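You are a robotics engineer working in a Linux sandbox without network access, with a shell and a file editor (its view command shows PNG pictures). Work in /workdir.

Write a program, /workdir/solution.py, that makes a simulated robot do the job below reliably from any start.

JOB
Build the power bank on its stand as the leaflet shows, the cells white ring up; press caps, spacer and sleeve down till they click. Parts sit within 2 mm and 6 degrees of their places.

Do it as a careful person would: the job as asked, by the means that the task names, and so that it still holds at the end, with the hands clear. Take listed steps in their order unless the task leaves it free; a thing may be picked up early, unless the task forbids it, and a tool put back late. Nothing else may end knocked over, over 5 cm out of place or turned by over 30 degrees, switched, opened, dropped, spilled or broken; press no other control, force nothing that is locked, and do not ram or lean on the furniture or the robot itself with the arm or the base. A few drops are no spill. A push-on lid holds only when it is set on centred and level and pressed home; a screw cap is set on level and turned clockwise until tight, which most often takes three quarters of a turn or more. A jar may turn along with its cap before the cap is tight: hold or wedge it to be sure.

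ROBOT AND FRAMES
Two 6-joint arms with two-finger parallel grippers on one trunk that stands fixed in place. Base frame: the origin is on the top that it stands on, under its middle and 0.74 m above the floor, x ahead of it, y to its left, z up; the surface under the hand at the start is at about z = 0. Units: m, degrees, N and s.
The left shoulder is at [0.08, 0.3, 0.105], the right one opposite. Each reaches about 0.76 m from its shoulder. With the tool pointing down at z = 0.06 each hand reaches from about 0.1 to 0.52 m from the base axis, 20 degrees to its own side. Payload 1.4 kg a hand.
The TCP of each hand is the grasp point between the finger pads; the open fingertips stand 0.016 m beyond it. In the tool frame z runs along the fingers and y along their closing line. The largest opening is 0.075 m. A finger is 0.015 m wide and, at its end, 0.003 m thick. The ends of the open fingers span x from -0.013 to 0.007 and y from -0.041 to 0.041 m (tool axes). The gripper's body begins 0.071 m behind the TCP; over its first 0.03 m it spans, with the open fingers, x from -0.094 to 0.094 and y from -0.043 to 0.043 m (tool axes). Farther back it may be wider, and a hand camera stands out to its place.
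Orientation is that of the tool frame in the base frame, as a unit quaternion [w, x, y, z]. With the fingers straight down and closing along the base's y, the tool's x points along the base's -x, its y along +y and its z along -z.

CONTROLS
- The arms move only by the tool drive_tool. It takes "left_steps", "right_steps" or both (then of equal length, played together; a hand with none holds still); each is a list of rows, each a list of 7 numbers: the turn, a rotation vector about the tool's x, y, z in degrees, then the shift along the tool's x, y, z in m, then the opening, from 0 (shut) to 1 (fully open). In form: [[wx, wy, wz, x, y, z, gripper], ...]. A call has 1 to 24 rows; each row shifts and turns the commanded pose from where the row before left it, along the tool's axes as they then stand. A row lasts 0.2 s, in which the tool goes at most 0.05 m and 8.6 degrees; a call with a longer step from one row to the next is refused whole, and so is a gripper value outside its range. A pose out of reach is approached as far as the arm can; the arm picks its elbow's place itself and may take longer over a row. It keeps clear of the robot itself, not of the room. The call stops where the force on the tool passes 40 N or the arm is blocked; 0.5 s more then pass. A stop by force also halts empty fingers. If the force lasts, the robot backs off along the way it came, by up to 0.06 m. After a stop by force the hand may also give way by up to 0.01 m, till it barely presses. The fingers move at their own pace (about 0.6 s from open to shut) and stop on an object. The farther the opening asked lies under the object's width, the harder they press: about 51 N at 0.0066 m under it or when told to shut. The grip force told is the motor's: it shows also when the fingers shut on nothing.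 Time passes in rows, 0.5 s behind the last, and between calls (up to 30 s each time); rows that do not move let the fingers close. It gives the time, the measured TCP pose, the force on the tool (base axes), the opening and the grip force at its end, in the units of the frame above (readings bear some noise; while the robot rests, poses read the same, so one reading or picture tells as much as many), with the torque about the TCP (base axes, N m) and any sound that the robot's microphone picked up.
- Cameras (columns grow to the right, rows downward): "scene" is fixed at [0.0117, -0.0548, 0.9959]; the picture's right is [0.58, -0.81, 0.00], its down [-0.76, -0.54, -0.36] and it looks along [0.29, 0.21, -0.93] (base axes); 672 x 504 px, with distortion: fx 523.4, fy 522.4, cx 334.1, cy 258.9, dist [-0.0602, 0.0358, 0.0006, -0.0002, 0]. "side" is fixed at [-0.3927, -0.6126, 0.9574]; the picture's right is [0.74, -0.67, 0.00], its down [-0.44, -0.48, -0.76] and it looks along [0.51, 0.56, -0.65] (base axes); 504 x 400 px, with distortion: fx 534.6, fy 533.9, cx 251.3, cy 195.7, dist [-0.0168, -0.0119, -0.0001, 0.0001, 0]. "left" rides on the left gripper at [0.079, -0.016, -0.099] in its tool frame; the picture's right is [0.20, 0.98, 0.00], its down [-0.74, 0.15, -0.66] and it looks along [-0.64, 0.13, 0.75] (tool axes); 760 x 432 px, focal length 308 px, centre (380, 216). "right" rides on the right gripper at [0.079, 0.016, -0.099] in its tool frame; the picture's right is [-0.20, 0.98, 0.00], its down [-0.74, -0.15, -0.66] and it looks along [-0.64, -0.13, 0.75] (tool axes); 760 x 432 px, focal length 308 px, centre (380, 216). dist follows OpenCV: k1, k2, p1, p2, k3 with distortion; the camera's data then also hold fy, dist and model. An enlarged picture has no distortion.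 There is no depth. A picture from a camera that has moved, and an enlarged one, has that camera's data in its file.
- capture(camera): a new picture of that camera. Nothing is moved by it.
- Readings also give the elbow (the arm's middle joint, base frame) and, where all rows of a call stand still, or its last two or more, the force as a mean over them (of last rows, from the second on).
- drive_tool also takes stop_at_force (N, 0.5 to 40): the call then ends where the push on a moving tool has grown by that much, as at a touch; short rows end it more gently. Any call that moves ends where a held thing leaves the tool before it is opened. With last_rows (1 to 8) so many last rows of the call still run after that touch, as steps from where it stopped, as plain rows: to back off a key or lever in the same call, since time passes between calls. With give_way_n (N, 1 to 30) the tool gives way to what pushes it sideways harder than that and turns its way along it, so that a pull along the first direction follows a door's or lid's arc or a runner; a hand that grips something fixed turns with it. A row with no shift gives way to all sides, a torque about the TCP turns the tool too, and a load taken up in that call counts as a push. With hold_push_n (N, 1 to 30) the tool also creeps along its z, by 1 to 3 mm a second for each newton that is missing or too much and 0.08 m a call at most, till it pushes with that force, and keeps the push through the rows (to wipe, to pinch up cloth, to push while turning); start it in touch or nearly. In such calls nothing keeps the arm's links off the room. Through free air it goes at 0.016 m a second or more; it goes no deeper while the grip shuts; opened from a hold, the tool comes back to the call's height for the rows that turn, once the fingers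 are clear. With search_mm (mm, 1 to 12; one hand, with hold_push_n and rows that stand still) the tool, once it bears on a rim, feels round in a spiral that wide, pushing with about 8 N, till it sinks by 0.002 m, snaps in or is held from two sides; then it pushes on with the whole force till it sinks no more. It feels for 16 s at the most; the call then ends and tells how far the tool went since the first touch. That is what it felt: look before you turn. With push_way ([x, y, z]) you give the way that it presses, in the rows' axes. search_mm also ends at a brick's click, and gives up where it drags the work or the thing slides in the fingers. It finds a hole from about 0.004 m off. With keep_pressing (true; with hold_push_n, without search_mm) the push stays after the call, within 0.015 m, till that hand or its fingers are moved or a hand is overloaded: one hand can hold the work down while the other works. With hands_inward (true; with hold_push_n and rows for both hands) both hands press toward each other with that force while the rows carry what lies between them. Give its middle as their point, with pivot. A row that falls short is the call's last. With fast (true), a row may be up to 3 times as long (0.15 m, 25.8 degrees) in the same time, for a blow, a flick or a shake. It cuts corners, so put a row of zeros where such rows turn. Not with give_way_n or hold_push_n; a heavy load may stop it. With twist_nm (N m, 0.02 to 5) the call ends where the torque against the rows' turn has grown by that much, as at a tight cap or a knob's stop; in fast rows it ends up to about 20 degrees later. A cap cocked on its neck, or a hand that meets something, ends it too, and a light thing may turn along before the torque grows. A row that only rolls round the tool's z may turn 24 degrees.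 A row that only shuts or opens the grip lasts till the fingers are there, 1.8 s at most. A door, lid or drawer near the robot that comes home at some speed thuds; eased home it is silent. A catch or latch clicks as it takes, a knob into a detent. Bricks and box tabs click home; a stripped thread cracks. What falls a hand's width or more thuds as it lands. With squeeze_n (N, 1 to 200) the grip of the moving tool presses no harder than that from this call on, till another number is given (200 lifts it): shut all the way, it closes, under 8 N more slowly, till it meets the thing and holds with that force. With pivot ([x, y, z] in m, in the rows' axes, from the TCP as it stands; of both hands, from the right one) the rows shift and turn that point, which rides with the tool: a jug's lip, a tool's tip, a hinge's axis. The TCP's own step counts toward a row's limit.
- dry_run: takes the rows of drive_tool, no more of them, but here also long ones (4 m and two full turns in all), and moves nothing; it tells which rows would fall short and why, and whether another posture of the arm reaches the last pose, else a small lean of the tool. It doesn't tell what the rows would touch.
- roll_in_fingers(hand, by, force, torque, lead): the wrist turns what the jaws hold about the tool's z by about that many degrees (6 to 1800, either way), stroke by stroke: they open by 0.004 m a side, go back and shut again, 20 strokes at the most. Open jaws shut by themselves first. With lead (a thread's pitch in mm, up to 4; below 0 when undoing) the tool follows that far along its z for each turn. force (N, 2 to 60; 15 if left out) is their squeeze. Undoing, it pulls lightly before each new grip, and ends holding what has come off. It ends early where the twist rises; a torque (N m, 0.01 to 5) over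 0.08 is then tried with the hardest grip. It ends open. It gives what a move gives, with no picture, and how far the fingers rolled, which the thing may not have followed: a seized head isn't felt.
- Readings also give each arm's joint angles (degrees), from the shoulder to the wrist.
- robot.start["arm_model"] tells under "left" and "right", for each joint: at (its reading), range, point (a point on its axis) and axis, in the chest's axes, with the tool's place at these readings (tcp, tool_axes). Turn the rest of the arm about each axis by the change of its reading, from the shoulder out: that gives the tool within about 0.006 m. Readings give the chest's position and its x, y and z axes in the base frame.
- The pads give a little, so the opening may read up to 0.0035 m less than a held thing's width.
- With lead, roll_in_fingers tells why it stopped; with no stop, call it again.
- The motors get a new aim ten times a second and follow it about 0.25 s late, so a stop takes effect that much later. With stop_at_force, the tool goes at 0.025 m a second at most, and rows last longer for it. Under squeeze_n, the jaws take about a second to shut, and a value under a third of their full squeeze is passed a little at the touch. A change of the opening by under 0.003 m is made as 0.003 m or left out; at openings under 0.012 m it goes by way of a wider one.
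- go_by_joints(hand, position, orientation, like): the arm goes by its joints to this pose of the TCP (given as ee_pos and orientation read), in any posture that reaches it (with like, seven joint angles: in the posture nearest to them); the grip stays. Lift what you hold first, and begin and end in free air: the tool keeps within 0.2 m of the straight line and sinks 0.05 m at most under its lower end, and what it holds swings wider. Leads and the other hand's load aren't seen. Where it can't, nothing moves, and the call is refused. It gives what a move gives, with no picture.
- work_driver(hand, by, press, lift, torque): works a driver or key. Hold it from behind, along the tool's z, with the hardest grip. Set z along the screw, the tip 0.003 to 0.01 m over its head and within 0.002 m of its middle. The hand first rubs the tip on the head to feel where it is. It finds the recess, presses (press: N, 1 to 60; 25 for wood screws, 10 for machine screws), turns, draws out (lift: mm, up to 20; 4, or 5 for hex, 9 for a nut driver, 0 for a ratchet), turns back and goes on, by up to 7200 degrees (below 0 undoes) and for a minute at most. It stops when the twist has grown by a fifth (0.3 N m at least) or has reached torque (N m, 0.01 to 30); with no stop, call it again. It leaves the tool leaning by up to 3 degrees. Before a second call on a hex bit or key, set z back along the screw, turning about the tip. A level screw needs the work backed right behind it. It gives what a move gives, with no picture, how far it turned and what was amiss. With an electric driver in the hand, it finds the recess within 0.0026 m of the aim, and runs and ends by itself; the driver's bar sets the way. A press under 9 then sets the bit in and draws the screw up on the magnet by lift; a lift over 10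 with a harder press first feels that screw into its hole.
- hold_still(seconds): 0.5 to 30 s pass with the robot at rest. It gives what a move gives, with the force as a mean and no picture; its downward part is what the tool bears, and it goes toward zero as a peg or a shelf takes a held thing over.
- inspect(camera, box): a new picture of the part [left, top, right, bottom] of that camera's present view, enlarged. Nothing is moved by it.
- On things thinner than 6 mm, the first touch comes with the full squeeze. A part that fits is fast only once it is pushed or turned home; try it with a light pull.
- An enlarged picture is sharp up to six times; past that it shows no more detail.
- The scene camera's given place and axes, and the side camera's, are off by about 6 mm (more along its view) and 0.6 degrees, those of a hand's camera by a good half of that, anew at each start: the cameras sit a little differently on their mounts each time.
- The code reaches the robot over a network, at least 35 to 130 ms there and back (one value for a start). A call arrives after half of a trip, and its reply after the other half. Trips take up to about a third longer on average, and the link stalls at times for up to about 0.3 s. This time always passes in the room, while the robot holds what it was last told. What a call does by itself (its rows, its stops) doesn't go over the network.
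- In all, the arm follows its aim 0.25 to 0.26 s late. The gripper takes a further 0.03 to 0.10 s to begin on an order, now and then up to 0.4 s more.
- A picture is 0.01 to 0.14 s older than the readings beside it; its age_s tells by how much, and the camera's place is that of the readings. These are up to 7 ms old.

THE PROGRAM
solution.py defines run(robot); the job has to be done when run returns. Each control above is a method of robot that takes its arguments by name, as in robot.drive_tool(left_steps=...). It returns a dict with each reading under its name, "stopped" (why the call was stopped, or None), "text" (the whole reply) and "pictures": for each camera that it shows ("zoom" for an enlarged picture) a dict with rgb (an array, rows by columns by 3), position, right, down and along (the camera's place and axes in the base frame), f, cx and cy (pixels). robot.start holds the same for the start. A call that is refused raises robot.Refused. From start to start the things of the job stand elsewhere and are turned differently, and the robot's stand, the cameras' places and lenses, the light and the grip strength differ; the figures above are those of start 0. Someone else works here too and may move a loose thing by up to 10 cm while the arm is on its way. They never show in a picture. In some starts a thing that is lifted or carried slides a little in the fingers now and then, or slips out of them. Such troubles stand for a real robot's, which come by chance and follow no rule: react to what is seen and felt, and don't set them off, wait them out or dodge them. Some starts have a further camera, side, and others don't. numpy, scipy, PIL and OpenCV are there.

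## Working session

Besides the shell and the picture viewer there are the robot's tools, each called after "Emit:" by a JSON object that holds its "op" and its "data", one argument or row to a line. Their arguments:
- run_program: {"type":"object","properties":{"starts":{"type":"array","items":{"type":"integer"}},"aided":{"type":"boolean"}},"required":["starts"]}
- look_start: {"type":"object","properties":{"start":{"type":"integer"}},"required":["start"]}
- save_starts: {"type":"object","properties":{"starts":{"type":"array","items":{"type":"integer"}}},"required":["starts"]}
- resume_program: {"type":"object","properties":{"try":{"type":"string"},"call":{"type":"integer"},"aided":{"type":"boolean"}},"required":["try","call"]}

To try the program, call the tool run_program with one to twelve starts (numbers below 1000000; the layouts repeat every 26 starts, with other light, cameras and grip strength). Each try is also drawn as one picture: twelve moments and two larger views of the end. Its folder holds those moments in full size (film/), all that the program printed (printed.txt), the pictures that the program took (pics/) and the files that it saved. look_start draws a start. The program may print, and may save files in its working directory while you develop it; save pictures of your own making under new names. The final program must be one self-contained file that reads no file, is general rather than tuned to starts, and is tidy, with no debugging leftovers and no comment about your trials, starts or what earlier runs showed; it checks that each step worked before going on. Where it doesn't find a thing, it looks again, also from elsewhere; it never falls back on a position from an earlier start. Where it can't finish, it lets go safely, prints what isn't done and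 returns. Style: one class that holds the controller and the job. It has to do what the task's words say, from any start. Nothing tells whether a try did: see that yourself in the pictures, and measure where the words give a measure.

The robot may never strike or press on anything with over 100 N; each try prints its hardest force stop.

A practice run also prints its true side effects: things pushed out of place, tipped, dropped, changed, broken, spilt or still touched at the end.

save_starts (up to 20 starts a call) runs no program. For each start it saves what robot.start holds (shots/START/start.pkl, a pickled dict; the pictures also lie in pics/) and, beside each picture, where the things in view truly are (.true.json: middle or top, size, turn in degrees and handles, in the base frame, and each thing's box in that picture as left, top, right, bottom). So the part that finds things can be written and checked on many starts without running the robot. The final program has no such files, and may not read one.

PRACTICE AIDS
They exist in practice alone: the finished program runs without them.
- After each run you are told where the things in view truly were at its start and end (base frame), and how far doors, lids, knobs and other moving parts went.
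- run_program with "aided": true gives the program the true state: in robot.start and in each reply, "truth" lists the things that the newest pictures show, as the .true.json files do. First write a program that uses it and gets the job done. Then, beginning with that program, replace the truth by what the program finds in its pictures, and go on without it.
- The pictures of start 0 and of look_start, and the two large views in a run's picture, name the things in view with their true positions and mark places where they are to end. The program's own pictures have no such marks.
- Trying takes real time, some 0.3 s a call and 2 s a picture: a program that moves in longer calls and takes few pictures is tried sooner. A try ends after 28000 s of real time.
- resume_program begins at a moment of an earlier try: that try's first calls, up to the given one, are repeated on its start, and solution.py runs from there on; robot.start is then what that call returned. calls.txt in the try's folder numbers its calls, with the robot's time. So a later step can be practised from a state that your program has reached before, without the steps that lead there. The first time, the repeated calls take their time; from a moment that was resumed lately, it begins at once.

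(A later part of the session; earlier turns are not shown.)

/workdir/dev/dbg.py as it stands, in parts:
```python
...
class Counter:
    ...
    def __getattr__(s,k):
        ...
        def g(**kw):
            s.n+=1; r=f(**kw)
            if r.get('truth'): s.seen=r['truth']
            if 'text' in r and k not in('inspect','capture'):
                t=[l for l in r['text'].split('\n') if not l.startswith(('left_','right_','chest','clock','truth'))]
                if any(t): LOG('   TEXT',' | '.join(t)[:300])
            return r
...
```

```bash
cd /workdir && cat > dev/lg.sh <<'E'
#!/bin/bash
# lg.sh run [from] [to] : condensed log
awk -v a=${2:-0} -v b=${3:-99999} '{if($1+0>0)n=$1} n>=a&&n<=b' runs/$1*/log.txt | grep -vE "${X:-   mv|route|observe|lowered|adopt|fingers}" | cut -c1-${W:-130}
E
chmod +x dev/lg.sh; dev/lg.sh 032_start10 36 125; for s in 3 7 21; do grep misfit runs/032_start$s/log.txt | head -7; done
```

```text
SNAP survey 36
36 PLAN foot cap [257 334 13] left lean 0 z 18 cost 0.0 seat 0/-1
   TEXT right joints allow a turn about the tool's z of: [120.0, -130.0]
   TEXT left joints allow a turn about the tool's z of: [220.0, -30.0]
   TEXT left joints allow a turn about the tool's z of: [240.0, -10.0]
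   TEXT left joints allow a turn about the tool's z of: [240.0, -10.0]
   TEXT left joints allow a turn about the tool's z of: [240.0, -10.0]
   TEXT left joints allow a turn about the tool's z of: [240.0, -10.0]
44 width foot cap 28.80
   TEXT left joints allow a turn about the tool's z of: [240.0, -10.0]
   TEXT left joints allow a turn about the tool's z of: [190.0, -60.0]
   TEXT left joints allow a turn about the tool's z of: [90.0, -160.0]
   TEXT left joints allow a turn about the tool's z of: [70.0, -170.0]
   TEXT left joints allow a turn about the tool's z of: [70.0, -170.0]
51 align foot cap [0.46 -2.70 -0.00 -0.07 -0.30 -0.42] 3.09
   TEXT left joints allow a turn about the tool's z of: [70.0, -170.0]
53 align foot cap [-1.27 -1.05 -0.00 0.61 0.38 0.19] 1.76
   TEXT left joints allow a turn about the tool's z of: [70.0, -170.0]
55 align foot cap [1.33 0.05 -0.00 0.33 -0.67 -0.27] 1.36
   TEXT left joints allow a turn about the tool's z of: [70.0, -170.0]
57 align foot cap [-0.92 -0.25 -0.00 0.47 0.11 0.06] 0.97
   TEXT left joints allow a turn about the tool's z of: [70.0, -170.0]
59 align foot cap [0.27 0.48 -0.00 0.65 -0.21 0.15] 0.66
   TEXT left joints allow a turn about the tool's z of: [70.0, -170.0]
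61 misfit foot cap [0.28 0.56 4.31 0.38 0.28 0.15]
   TEXT left joints allow a turn about the tool's z of: [70.0, -170.0]
   TEXT left joints allow a turn about the tool's z of: [70.0, -170.0]
   TEXT left joints allow a turn about the tool's z of: [80.0, -170.0]
   TEXT left joints allow a turn about the tool's z of: [70.0, -170.0]
68 align foot cap [1.16 -1.45 -0.00 -0.02 -0.25 -0.11] 1.93
   TEXT left joints allow a turn about the tool's z of: [70.0, -170.0]
70 align foot cap [-0.37 0.26 -0.00 0.56 0.34 -0.18] 0.55
   TEXT left joints allow a turn about the tool's z of: [70.0, -170.0]
72 misfit foot cap [-0.17 0.10 3.76 0.12 0.77 -0.16]
   TEXT left joints allow a turn about the tool's z of: [70.0, -170.0]
   TEXT left joints allow a turn about the tool's z of: [70.0, -170.0]
75 misfit foot cap [-2.74 -1.66 8.38 -0.55 3.92 0.02]
75 checked foot cap False
   TEXT left joints allow a turn about the tool's z of: [70.0, -170.0]
   TEXT left joints allow a turn about the tool's z of: [80.0, -170.0]
   TEXT left joints allow a turn about the tool's z of: [70.0, -170.0]
   TEXT left joints allow a turn about the tool's z of: [80.0, -170.0]
   TEXT left joints allow a turn about the tool's z of: [80.0, -170.0]
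81 press 6.00 3.80 37.11
   TEXT left joints allow a turn about the tool's z of: [80.0, -170.0]
82 press 12.00 7.80 36.32
   TEXT left joints allow a turn about the tool's z of: [80.0, -170.0] | heard: snap
83 press 18.00 11.90 35.14
   TEXT left joints allow a turn about the tool's z of: [80.0, -170.0]
   TEXT left joints allow a turn about the tool's z of: [80.0, -170.0]
   TEXT left joints allow a turn about the tool's z of: [80.0, -170.0]
87 misfit foot cap [-2.48 -1.59 7.60 -0.53 4.78 0.07]
87 fitted foot cap False 1
   TRUE foot cap [0.0 0.0 19.0] [0.014, 0.024] yaw -1.0 tilt 0
SNAP footcap1 87
87 PLAN plate [303 367 13] left lean 0 z 15 cost 0.0 seat 0/-1
   TEXT left joints allow a turn about the tool's z of: [170.0, -80.0]
   TEXT left joints allow a turn about the tool's z of: [230.0, -10.0]
   TEXT left joints allow a turn about the tool's z of: [230.0, -10.0]
   TEXT left joints allow a turn about the tool's z of: [230.0, -10.0]
   TEXT left joints allow a turn about the tool's z of: [230.0, -10.0]
94 width plate 20.70
   TEXT left joints allow a turn about the tool's z of: [230.0, -10.0]
   TEXT left joints allow a turn about the tool's z of: [170.0, -70.0]
   TEXT left joints allow a turn about the tool's z of: [80.0, -160.0]
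   TEXT left joints allow a turn about the tool's z of: [70.0, -170.0]
   TEXT left joints allow a turn about the tool's z of: [70.0, -170.0]
101 align plate [1.36 -1.49 -0.00 -0.04 -0.22 -0.55] 2.38
   TEXT left joints allow a turn about the tool's z of: [70.0, -170.0]
103 align plate [-0.08 -0.13 -0.00 -0.03 -0.31 -0.18] 0.29
   TEXT left joints allow a turn about the tool's z of: [70.0, -170.0]
105 misfit plate [0.95 0.50 7.84 -0.02 -0.19 -0.24]
   TEXT left joints allow a turn about the tool's z of: [70.0, -170.0]
   TEXT left joints allow a turn about the tool's z of: [70.0, -170.0]
   TEXT left joints allow a turn about the tool's z of: [70.0, -170.0]
110 align plate [-0.59 -0.64 -0.00 -0.22 0.22 -0.19] 1.00
   TEXT left joints allow a turn about the tool's z of: [70.0, -170.0]
112 align plate [0.59 0.66 -0.00 0.20 -0.09 -0.00] 0.89
   TEXT left joints allow a turn about the tool's z of: [70.0, -170.0]
114 align plate [0.07 -0.27 -0.00 0.02 0.05 -0.06] 0.33
   TEXT left joints allow a turn about the tool's z of: [70.0, -170.0]
116 misfit plate [0.89 0.37 7.81 -0.08 0.14 -0.05]
   TEXT left joints allow a turn about the tool's z of: [70.0, -170.0]
   TEXT left joints allow a turn about the tool's z of: [70.0, -170.0]
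   TEXT left joints allow a turn about the tool's z of: [70.0, -170.0]
121 align plate [-0.16 -1.01 -0.00 -0.13 0.13 -0.22] 1.21
   TEXT left joints allow a turn about the tool's z of: [70.0, -170.0]
123 align plate [0.72 0.60 -0.00 0.38 -0.09 0.15] 1.03
   TEXT left joints allow a turn about the tool's z of: [70.0, -170.0]
125 align plate [-0.93 -0.83 -0.00 0.04 0.33 0.12] 1.32
   TEXT left joints allow a turn about the tool's z of: [70.0, -170.0]
50 misfit foot cap [-1.10 -0.01 4.26 0.12 0.04 -0.02]
61 misfit foot cap [-0.20 -0.04 4.00 0.25 -0.17 0.18]
72 misfit foot cap [0.09 -0.14 3.66 -0.42 -0.15 -0.14]
75 misfit foot cap [-3.05 -1.41 9.05 1.46 4.99 -0.17]
89 misfit foot cap [-1.96 -1.79 13.69 -0.32 -1.09 -0.06]
121 misfit plate [1.20 -0.97 8.81 0.02 -0.45 0.26]
138 misfit plate [0.22 0.30 8.77 0.40 -0.05 0.04]
57 misfit foot cap [-0.52 -0.21 3.96 0.03 0.91 0.06]
60 misfit foot cap [-4.33 -1.50 10.18 1.37 5.67 0.03]
74 misfit foot cap [-2.40 -1.83 8.12 0.19 5.28 0.12]
89 misfit plate [1.51 0.57 8.94 0.68 -0.51 -0.16]
100 misfit plate [0.28 0.87 8.63 0.51 0.38 0.39]
109 misfit plate [0.71 0.45 9.02 0.44 0.08 -0.10]
118 misfit plate [1.01 0.85 8.84 0.38 -0.39 0.32]
57 misfit foot cap [-0.28 -0.15 4.60 0.18 1.27 -0.15]
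76 misfit foot cap [3.85 -1.26 8.47 -0.04 0.37 0.11]
85 misfit foot cap [0.65 -0.23 5.80 -0.14 0.76 -0.19]
96 misfit foot cap [0.70 -0.36 5.82 -0.06 1.03 -0.14]
111 misfit foot cap [3.50 -1.27 9.16 -0.25 0.90 -0.02]
122 misfit foot cap [1.22 -0.42 6.04 0.05 0.99 -0.09]
131 misfit foot cap [1.35 -0.54 6.00 -0.35 1.00 -0.24]
```

```bash
cd /workdir && sed -i "s/if not l.startswith(('left_','right_','chest','clock','truth'))\]/if not l.startswith(('left_','right_','chest','clock','truth')) and 'allow a turn' not in l]/" dev/dbg.py && sed -i 's/mv|route/mv|allow a|route/' dev/lg.sh && X="allow a|route" dev/lg.sh 032_start10 88 105; X="allow a|route" dev/lg.sh 032_start7 76 89 | grep -E "mv|misf|align"; for s in 3 7 10 21; do grep fingers runs/032_start$s/log.txt | head -2; done
```

```text
89    mv l 44 t130 d [73.6 -17.4 17.4 -3.4 -1.9 -138.1] miss [0.09 -0.52 0.01 -0.12 0.48 0.28] F [1.8 0.2 0.0]
90 observe plate left f307 OK m0.99 s1.00 [-0.5 0.4 -1.3 0.1 -0.0 0.4]
91    mv l 5 t132 d [-0.2 2.2 4.1 -5.5 -0.5 -0.9] miss [-0.08 -0.01 -0.15 0.27 0.13 -0.05] F [-0.5 -0.1 1.0]
92 observe plate left f578 OK m0.94 s1.00 [-1.5 1.2 -1.1 0.2 -0.3 -0.3]
93    mv l 7 t134 d [-0.4 1.6 2.7 -4.2 -0.0 -0.2] miss [0.40 0.18 -0.13 0.13 0.04 -0.04] F [-0.5 0.4 0.4]
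93 lowered [-1.81 -0.39 0.65 -0.26 -0.09 -0.44]
94 width plate 20.70
95    mv l 6 t139 d [-0.0 -2.1 -4.1 6.2 0.0 -0.0] miss [0.00 0.22 -0.01 -0.01 0.10 0.00] F [-0.5 -0.2 -0.5]
98    mv l 58 t152 d [-72.4 13.3 -16.0 2.2 -0.4 140.1] miss [0.01 0.13 0.03 0.30 -0.72 -0.36] F [-0.2 0.5 0.2]
99 observe plate left f307 OK m0.98 s0.84 [0.1 -0.1 -0.4 0.1 0.0 0.3]
99 observe stand left f307 OK m0.94 s0.43 [-1.0 0.4 -0.5 -0.1 0.2 -0.1]
100    mv l 15 t156 d [-0.0 -0.5 3.4 -5.2 0.6 0.7] miss [-0.07 -0.01 -0.22 -0.08 -0.12 0.23] F [-0.1 -0.7 1.2]
101 observe plate left f433 OK m0.94 s0.83 [0.1 0.0 -0.3 0.2 -0.2 0.0]
101 observe stand left f433 OK m0.86 s0.43 [-0.5 -2.4 0.3 -0.1 0.2 0.5]
101 align plate [1.36 -1.49 -0.00 -0.04 -0.22 -0.55] 2.38
102    mv l 13 t160 d [0.4 0.0 0.0 0.0 0.0 0.0] miss [-0.03 0.00 0.00 0.00 -0.10 0.00] F [-1.6 1.0 -0.6]
103 observe plate left f433 OK m0.96 s0.83 [0.0 -0.0 -0.1 0.1 -0.1 -0.0]
103 observe stand left f433 OK m0.91 s0.42 [-0.4 0.1 -0.2 0.1 0.0 0.2]
103 align plate [-0.08 -0.13 -0.00 -0.03 -0.31 -0.18] 0.29
104    mv l 8 t162 d [0.0 3.4 0.0 0.0 0.0 0.0] miss [-0.10 -1.33 -0.90 0.80 0.00 0.00] F [-1.2 0.3 7.5]
105 observe plate left f419 OK m0.95 s0.83 [0.0 0.0 -0.0 0.1 -0.0 0.0]
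105 observe stand left f419 OK m0.86 s0.47 [-1.2 -0.3 -0.4 0.1 0.0 0.0]
105 misfit plate [0.95 0.50 7.84 -0.02 -0.19 -0.24]
76    mv l 37 t104 d [65.5 -9.4 9.2 -2.5 -7.2 -95.8] miss [-0.24 -0.16 -0.12 -0.02 0.16 0.20] F [1.5 0.3 0.1]
78    mv l 4 t106 d [0.1 1.5 4.2 -5.2 -0.3 -0.5] miss [-0.04 -0.21 -0.01 0.24 -0.04 -0.30] F [-0.1 0.2 1.6]
80    mv l 7 t108 d [-0.0 1.6 2.6 -4.1 0.1 0.2] miss [0.02 0.20 -0.25 0.09 -0.02 -0.10] F [-0.1 0.0 1.0]
82    mv l 6 t112 d [-0.0 -2.0 -3.9 5.9 -0.0 -0.0] miss [-0.20 0.41 -0.34 0.33 0.00 -0.10] F [0.1 -0.1 -2.2]
84    mv l 45 t123 d [-61.2 6.4 -9.4 2.4 -0.4 100.1] miss [0.17 -0.02 0.15 -0.42 -0.63 0.04] F [-1.1 2.0 1.0]
86    mv l 15 t126 d [-0.5 -0.0 3.0 -4.5 0.6 0.0] miss [0.18 0.01 0.22 -0.26 -0.04 0.05] F [0.1 -0.7 0.6]
87 align plate [0.37 -0.24 0.00 0.26 -0.27 -0.10] 0.50
88    mv l 8 t129 d [0.0 3.0 0.0 0.0 0.0 0.0] miss [-0.10 -1.71 -0.50 0.50 -0.10 0.00] F [-1.7 0.6 8.7]
89 misfit plate [1.51 0.57 8.94 0.68 -0.51 -0.16]
3 fingers fingers left f307 OK m0.98 s1.00 [7.4 -3.3 -7.3 -0.1 -0.0 0.2]
4 fingers fingers left f839 OK m0.99 s1.00 [0.0 -0.0 0.2 -0.1 0.0 0.0]
3 fingers fingers left f307 OK m0.91 s1.00 [0.4 0.9 0.1 -0.1 -0.0 0.1]
4 fingers fingers left f910 OK m0.93 s1.00 [0.0 -0.1 0.3 -0.2 -0.1 -0.1]
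3 fingers fingers left f307 OK m0.96 s1.00 [-1.6 1.1 -1.4 -0.2 -0.1 0.1]
4 fingers fingers left f917 OK m0.99 s1.00 [0.0 -0.1 0.3 -0.3 -0.2 -0.1]
3 fingers fingers left f307 OK m1.00 s1.00 [-3.3 2.6 4.1 0.2 -0.0 -0.3]
4 fingers fingers left f945 OK m0.99 s1.00 [-0.0 -0.0 0.5 -0.1 0.0 -0.2]
```

```bash
cd /workdir && X="allow a|route|lowered" dev/lg.sh 032_start21 36 77 | cut -c1-135; python3 dev/show.py 032_start21 48,56 "cols=2,gamma=.55"
```

```text
36 adopt stand scene f1596 OK m0.96 s1.00 [0.0 0.0 0.0 0.0 0.0 0.0]
36 observe stand kept f307 OK m1.00 s0.49 [-11.2 10.8 0.9 0.8 -0.6 2.2]
36 observe stand scene f1596 OK m0.77 s1.00 [0.1 -0.2 -0.9 0.1 0.2 0.0]
36 observe stand kept f307 OK m0.97 s0.37 [1.3 -4.2 0.7 -0.2 -1.2 0.0]
36 observe stand kept f307 NO None
36 adopt plate scene f1596 OK m1.00 s1.00 [0.0 0.0 0.0 0.0 0.0 0.0]
36 observe plate kept f307 OK m1.00 s1.00 [-0.0 -0.2 -0.8 0.3 0.0 0.2]
36 observe plate scene f1596 OK m0.76 s1.00 [0.1 0.1 -0.4 0.0 0.0 -0.0]
36 observe plate kept f307 NO m0.14 s0.42 [-1.4 21.3 -4.7 0.6 0.4 1.5]
36 adopt sleeve kept f307 OK m0.98 s0.78 [0.0 0.0 0.0 0.0 0.0 0.0]
36 observe sleeve kept f307 OK m0.95 s0.39 [-10.2 -28.6 9.8 -3.4 0.3 -2.9]
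36 observe sleeve scene f1596 OK m0.98 s1.00 [4.4 1.0 -5.2 -1.0 0.1 0.1]
36 observe sleeve kept f307 OK m0.94 s0.90 [-0.6 -1.0 1.0 0.2 0.0 0.1]
36 observe sleeve kept f307 NO m0.65 s1.00 [-0.6 1.4 3.4 -0.1 -0.5 -0.3]
36 observe sleeve scene f1596 OK m0.97 s1.00 [-0.0 -0.1 -0.1 -0.3 0.2 -0.1]
36 adopt top cap scene f1596 OK m1.00 s1.00 [0.0 0.0 0.0 0.0 0.0 0.0]
36 observe top cap kept f307 NO m0.63 s0.34 [0.3 -0.2 0.4 0.0 0.1 0.1]
36 observe top cap scene f1596 OK m1.00 s1.00 [0.0 0.0 -0.5 0.0 -0.0 0.0]
36 observe top cap kept f307 NO m0.39 s0.35 [-0.1 -0.5 0.0 0.1 0.0 -0.1]
36 observe top cap kept f307 NO m0.33 s1.00 [-7.1 -6.9 -7.2 0.1 1.1 -0.9]
36 adopt bridge scene f1596 OK m1.00 s1.00 [0.0 0.0 0.0 0.0 0.0 0.0]
36 observe bridge kept f307 OK m0.92 s1.00 [0.4 0.1 -1.6 0.0 0.0 0.0]
36 observe bridge scene f1596 OK m1.00 s1.00 [-0.0 -0.0 0.1 -0.1 -0.0 -0.0]
36 observe bridge kept f307 OK m0.89 s1.00 [-0.1 -0.4 -1.7 -0.0 0.4 -0.1]
36 observe bridge kept f307 NO None
36 adopt board scene f1596 OK m0.95 s1.00 [0.0 0.0 0.0 0.0 0.0 0.0]
36 observe board kept f307 OK m0.71 s0.36 [0.2 0.3 -0.6 0.1 0.1 0.1]
36 observe board scene f1596 OK m0.91 s1.00 [-0.1 -0.1 0.3 -0.1 -0.0 0.1]
36 observe board kept f307 NO None
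36 observe board kept f307 NO None
36 adopt spacer scene f1596 OK m0.98 s1.00 [0.0 0.0 0.0 0.0 0.0 0.0]
36 observe spacer kept f307 OK m1.00 s0.98 [-0.2 0.4 0.1 -0.0 -0.1 -0.1]
36 observe spacer kept f307 NO m0.31 s0.75 [2.5 -4.6 -0.9 -0.2 0.1 0.1]
36 observe spacer scene f1596 NO m0.13 s1.00 [-0.0 -0.0 0.0 0.0 -0.0 0.0]
36 adopt foot cap scene f1596 OK m1.00 s1.00 [0.0 0.0 0.0 0.0 0.0 0.0]
36 observe foot cap kept f307 OK m1.00 s1.00 [-0.0 -0.2 -0.3 -0.0 0.2 0.2]
36 observe foot cap scene f1596 NO m0.54 s1.00 [0.0 -0.0 0.2 0.0 -0.0 -0.1]
36 observe foot cap kept f307 OK m0.81 s1.00 [4.8 6.3 13.2 -0.4 -1.5 0.3]
36 adopt dust cap scene f1596 OK m1.00 s1.00 [0.0 0.0 0.0 0.0 0.0 0.0]
36 observe dust cap kept f307 NO None
36 observe dust cap scene f1596 OK m1.00 s1.00 [0.0 0.0 -0.2 0.0 -0.0 0.3]
36 observe dust cap kept f307 NO None
36 observe dust cap kept f307 NO None
36 adopt dust cap scene f1596 OK m1.00 s1.00 [0.0 0.0 0.0 0.0 0.0 0.0]
36 observe dust cap kept f307 OK m1.00 s1.00 [0.4 -0.3 0.2 0.0 0.0 0.5]
36 observe dust cap kept f307 NO m0.60 s0.59 [2.6 6.3 0.4 -0.3 0.2 -0.8]
36 observe dust cap scene f1596 NO m0.00 s1.00 [0.0 0.0 0.0 0.0 0.0 0.0]
36 adopt cell scene f1596 OK m1.00 s1.00 [0.0 0.0 0.0 0.0 0.0 0.0]
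36 observe cell scene f1596 OK m1.00 s1.00 [-0.1 -0.0 -0.0 -0.0 0.1 0.0]
36 observe cell kept f307 OK m0.97 s1.00 [-0.5 -0.4 1.6 -0.2 0.1 0.1]
36 observe cell kept f307 OK m0.96 s1.00 [-6.7 6.4 1.0 -0.2 -0.1 -0.0]
36 adopt cell scene f1596 OK m1.00 s1.00 [0.0 0.0 0.0 0.0 0.0 0.0]
36 observe cell scene f1596 OK m0.98 s1.00 [-0.1 0.0 0.1 -0.1 0.1 -0.0]
36 observe cell kept f307 OK m0.86 s0.36 [-0.3 0.3 0.6 0.1 0.1 0.0]
36 adopt cell scene f1596 OK m0.98 s1.00 [0.0 0.0 0.0 0.0 0.0 0.0]
36 observe cell kept f307 OK m0.82 s1.00 [0.3 -0.4 0.2 0.2 -0.1 -0.0]
36 observe cell kept f307 OK m0.75 s1.00 [0.3 0.1 0.1 -0.1 -0.3 -0.0]
36 observe cell kept f307 NO None
36 observe cell scene f1596 OK m0.98 s1.00 [-0.1 0.1 -0.1 -0.0 0.2 -0.0]
36 adopt cell scene f1596 OK m0.93 s1.00 [0.0 0.0 0.0 0.0 0.0 0.0]
36 observe cell kept f307 NO None
36 observe cell kept f307 OK m0.73 s0.50 [0.2 -0.3 0.3 0.0 -0.1 -0.0]
36 observe cell kept f307 OK m0.77 s0.35 [-0.0 0.1 0.6 0.0 -0.0 0.0]
36 observe cell scene f1596 OK m0.91 s1.00 [-0.1 0.1 0.0 0.0 0.1 -0.0]
36 adopt cell kept f307 OK m1.00 s0.69 [0.0 0.0 0.0 0.0 0.0 0.0]
36 observe cell kept f307 NO m0.25 s0.40 [0.5 0.7 -0.5 -0.0 0.0 0.0]
36 observe cell scene f1596 NO m0.04 s1.00 [-0.5 -0.9 0.2 0.1 0.0 0.0]
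36 observe cell kept f307 NO m0.38 s0.35 [1.2 1.2 -0.3 -0.1 0.0 -0.0]
36 observe cell kept f307 OK m0.78 s0.71 [0.5 -1.6 3.4 0.1 -0.1 -0.0]
36 observe cell scene f1596 NO m0.04 s1.00 [-0.2 -0.3 0.1 0.0 -0.0 0.0]
SNAP survey 36
36 PLAN foot cap [247 474 13] left lean -10 z 19 cost 0.4 seat 0/-1
37    mv r 22 t32 d [-104.9 0.1 0.5 -0.1 0.0 -0.1] miss [0.10 1.78 0.36 -0.54 -0.40 -0.70] F [1.5 -1.4 0.9]
39    mv l 27 t39 d [98.5 23.4 -0.4 -10.3 -5.5 -29.4] miss [-0.12 0.14 -0.65 -0.28 0.21 0.36] F [0.0 -0.9 -0.5]
40 observe foot cap left f307 OK m1.00 s1.00 [-2.3 -1.9 2.6 -0.2 -0.2 0.3]
41    mv l 4 t40 d [-0.3 0.4 4.7 -4.6 -0.4 -1.0] miss [-0.04 0.30 0.14 0.03 -0.04 0.38] F [-1.0 0.1 0.6]
42 observe foot cap left f530 OK m1.00 s1.00 [-1.1 -1.6 1.2 -0.1 0.1 -0.3]
43    mv l 7 t42 d [-0.3 1.2 2.6 -4.2 -0.1 -0.4] miss [0.17 0.22 0.09 0.28 -0.11 0.08] F [-0.3 0.3 0.2]
44 width foot cap 28.80
45    mv l 6 t47 d [0.0 -1.9 -3.6 5.5 0.0 0.0] miss [0.10 0.39 0.08 -0.17 0.10 -0.10] F [-0.6 0.2 -1.2]
46    mv l 24 t52 d [-58.2 -16.2 13.3 3.7 5.2 30.3] miss [0.21 -0.32 0.20 -0.04 -0.03 -0.37] F [1.6 -0.4 0.0]
47 observe foot cap left f307 NO m0.61 s0.79 [-0.8 -1.1 0.3 0.3 -0.1 1.2]
47 observe foot cap left f307 NO m0.79 s0.81 [-1.5 -1.4 6.2 0.9 6.1 1.1]
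48    mv l 3 t54 d [-0.1 -5.8 1.9 3.9 -0.0 -0.1] miss [-0.14 -0.56 0.28 -0.32 -0.09 0.06] F [1.7 0.9 0.8]
49 observe foot cap left f307 OK m0.81 s0.72 [-0.5 0.0 0.7 0.2 0.8 -0.2]
49 observe stand left f307 OK m0.96 s0.36 [1.8 0.4 0.2 0.1 -0.4 -0.2]
50    mv l 18 t58 d [0.1 5.7 4.8 -13.7 0.1 0.4] miss [0.11 0.34 -0.08 0.29 -0.05 -0.12] F [0.2 0.6 0.9]
51 observe stand left f408 OK m0.81 s0.46 [0.3 -1.1 -0.1 0.4 -0.3 0.2]
51 align foot cap [-1.23 -0.96 -0.00 0.10 0.43 0.11] 1.61
52    mv l 13 t61 d [0.2 0.0 0.0 -0.2 0.0 0.3] miss [-0.03 -0.10 0.00 -0.16 -0.10 0.06] F [-0.1 -2.0 -0.2]
53 observe stand left f408 OK m0.83 s0.49 [-0.0 0.3 0.2 0.6 -0.2 0.1]
53 align foot cap [0.73 -0.10 -0.00 0.04 -0.21 -0.13] 0.76
54    mv l 13 t64 d [0.0 0.0 0.0 0.1 0.0 0.0] miss [-0.20 0.00 0.00 0.06 0.00 0.00] F [0.1 1.1 0.0]
55 observe stand left f408 OK m0.85 s0.48 [-0.3 0.7 0.1 0.5 -0.1 -0.1]
55 align foot cap [-0.50 -0.33 -0.00 0.12 0.12 -0.24] 0.73
56    mv l 8 t67 d [0.0 5.9 0.0 0.0 0.0 0.0] miss [0.00 -1.14 -1.00 0.90 0.00 -0.10] F [0.7 0.3 9.2]
57 observe stand left f389 OK m0.78 s0.49 [0.0 0.4 -0.8 0.2 -0.4 0.1]
57 misfit foot cap [-0.28 -0.15 4.60 0.18 1.27 -0.15]
58    mv l 4 t68 d [0.0 -0.9 -1.5 2.4 -0.0 0.0] miss [-0.00 -0.06 0.09 0.07 0.00 -0.00] F [-0.1 0.3 -1.1]
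59    mv l 3 t69 d [0.2 -3.4 -4.2 6.2 -0.2 0.1] miss [-0.04 0.15 -0.08 -0.21 -0.00 -0.03] F [-0.8 -0.5 -0.5]
60 observe foot cap left f307 NO m0.74 s0.72 [-0.0 -0.1 0.3 0.2 0.3 0.1]
60 observe foot cap left f307 OK m0.86 s0.80 [-0.8 -1.3 5.3 -0.0 5.2 1.1]
60 observe stand left f307 OK m0.87 s0.43 [0.0 -0.1 0.2 0.2 -0.0 0.2]
61    mv l 17 t74 d [0.2 -4.0 10.3 -13.4 -0.1 1.0] miss [-0.12 0.13 0.04 -0.13 -0.02 -0.09] F [0.2 -1.6 2.2]
62 observe stand left f408 OK m0.81 s0.45 [-0.2 -0.7 -0.0 0.2 -0.1 0.2]
62 align foot cap [0.30 -1.13 -0.00 -0.02 -0.17 -0.07] 1.23
63    mv l 13 t77 d [0.3 0.0 0.0 0.0 0.0 0.2] miss [-0.02 0.00 0.00 -0.10 -0.20 -0.44] F [1.1 -0.8 0.0]
64 observe stand left f408 OK m0.80 s0.45 [-0.5 0.2 -0.2 0.3 -0.0 0.1]
64 align foot cap [0.41 -0.86 -0.00 -0.14 -0.23 0.41] 1.27
65    mv l 13 t80 d [0.0 0.0 0.0 0.0 0.2 0.4] miss [-0.10 0.00 0.00 0.00 -0.39 0.12] F [-0.4 -0.5 -0.8]
66 observe stand left f408 OK m0.80 s0.45 [-0.1 0.2 -0.1 0.2 -0.1 -0.0]
66 align foot cap [0.35 -1.29 -0.00 -0.35 -0.23 -0.17] 1.47
67    mv l 13 t83 d [0.0 0.0 0.0 0.0 0.5 -0.2] miss [0.00 0.00 0.00 0.00 -0.16 -0.29] F [-0.8 -0.8 0.4]
68 observe stand left f408 OK m0.82 s0.45 [-0.0 -0.0 -0.1 0.1 -0.0 -0.0]
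68 align foot cap [0.29 -0.82 -0.00 -0.01 -0.21 0.32] 1.13
69    mv l 13 t86 d [0.0 0.0 0.0 0.0 0.2 0.3] miss [-0.10 0.00 0.00 0.00 -0.09 -0.41] F [-0.1 -0.9 0.5]
70 observe stand left f408 OK m0.81 s0.45 [-0.0 0.2 -0.1 0.2 -0.1 -0.1]
70 align foot cap [0.27 -0.81 -0.00 0.13 -0.20 0.33] 1.12
71    mv l 13 t90 d [0.1 0.0 0.0 0.0 0.0 0.5] miss [-0.05 0.00 0.00 0.00 -0.10 -0.28] F [0.1 -1.3 -0.3]
72 observe stand left f408 OK m0.80 s0.46 [-0.0 -0.2 -0.1 0.2 -0.0 0.1]
72 align foot cap [0.25 -0.82 -0.00 0.01 -0.20 0.20] 1.02
73    mv l 13 t93 d [0.0 0.0 0.0 0.0 0.2 0.2] miss [0.00 0.00 0.00 0.00 -0.11 -0.20] F [0.4 -1.5 -0.3]
74 observe stand left f408 OK m0.81 s0.46 [-0.0 -0.4 -0.1 0.1 -0.0 0.1]
74 align foot cap [0.23 -0.75 -0.00 0.08 -0.20 0.17] 0.92
75    mv l 8 t95 d [0.0 5.3 0.0 0.0 0.0 0.0] miss [-0.10 -1.54 -1.90 1.40 -0.20 0.00] F [1.4 -1.3 13.3]
76 observe stand left f406 OK m0.79 s0.45 [-0.8 0.3 -0.5 0.3 0.1 -0.0]
76 misfit foot cap [3.85 -1.26 8.47 -0.04 0.37 0.11]
77    mv l 4 t97 d [-0.0 -0.9 -1.6 2.5 -0.0 -0.0] miss [0.00 0.19 -0.11 0.12 0.00 0.00] F [0.3 0.0 -1.1]Traceback (most recent call last):
  File "/workdir/dev/show.py", line 25, in <module>
    a=sys.argv; show(a[1],[int(x) for x in a[2].split(',')],**eval('dict(%s)'%(a[3] if len(a)>3 else '')))
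                ~~~~^^^^^^^^^^^^^^^^^^^^^^^^^^^^^^^^^^^^^^^^^^^^^^^^^^^^^^^^^^^^^^^^^^^^^^^^^^^^^^^^^^^^^^
  File "/workdir/dev/show.py", line 16, in show
    L=[o for o in O if o['n']==n and o['kind'] in MODELS]; v=oview(L[0]); L=[o for o in L if o['id']==L[0]['id']]
                                                                   ~^^^
IndexError: list index out of range
```

```bash
cd /workdir && sed -i 's/^X=.*//' dev/lg.sh && sed -i 's/| grep -vE "${X/| grep -vE " (kept|scene) f" | grep -vE "${X/' dev/lg.sh && python3 dev/show.py 032_start21 47,49,60 "cols=3,gamma=.55,k=2,crop=(260,0,520,330)"
```

```text
(no output)
```

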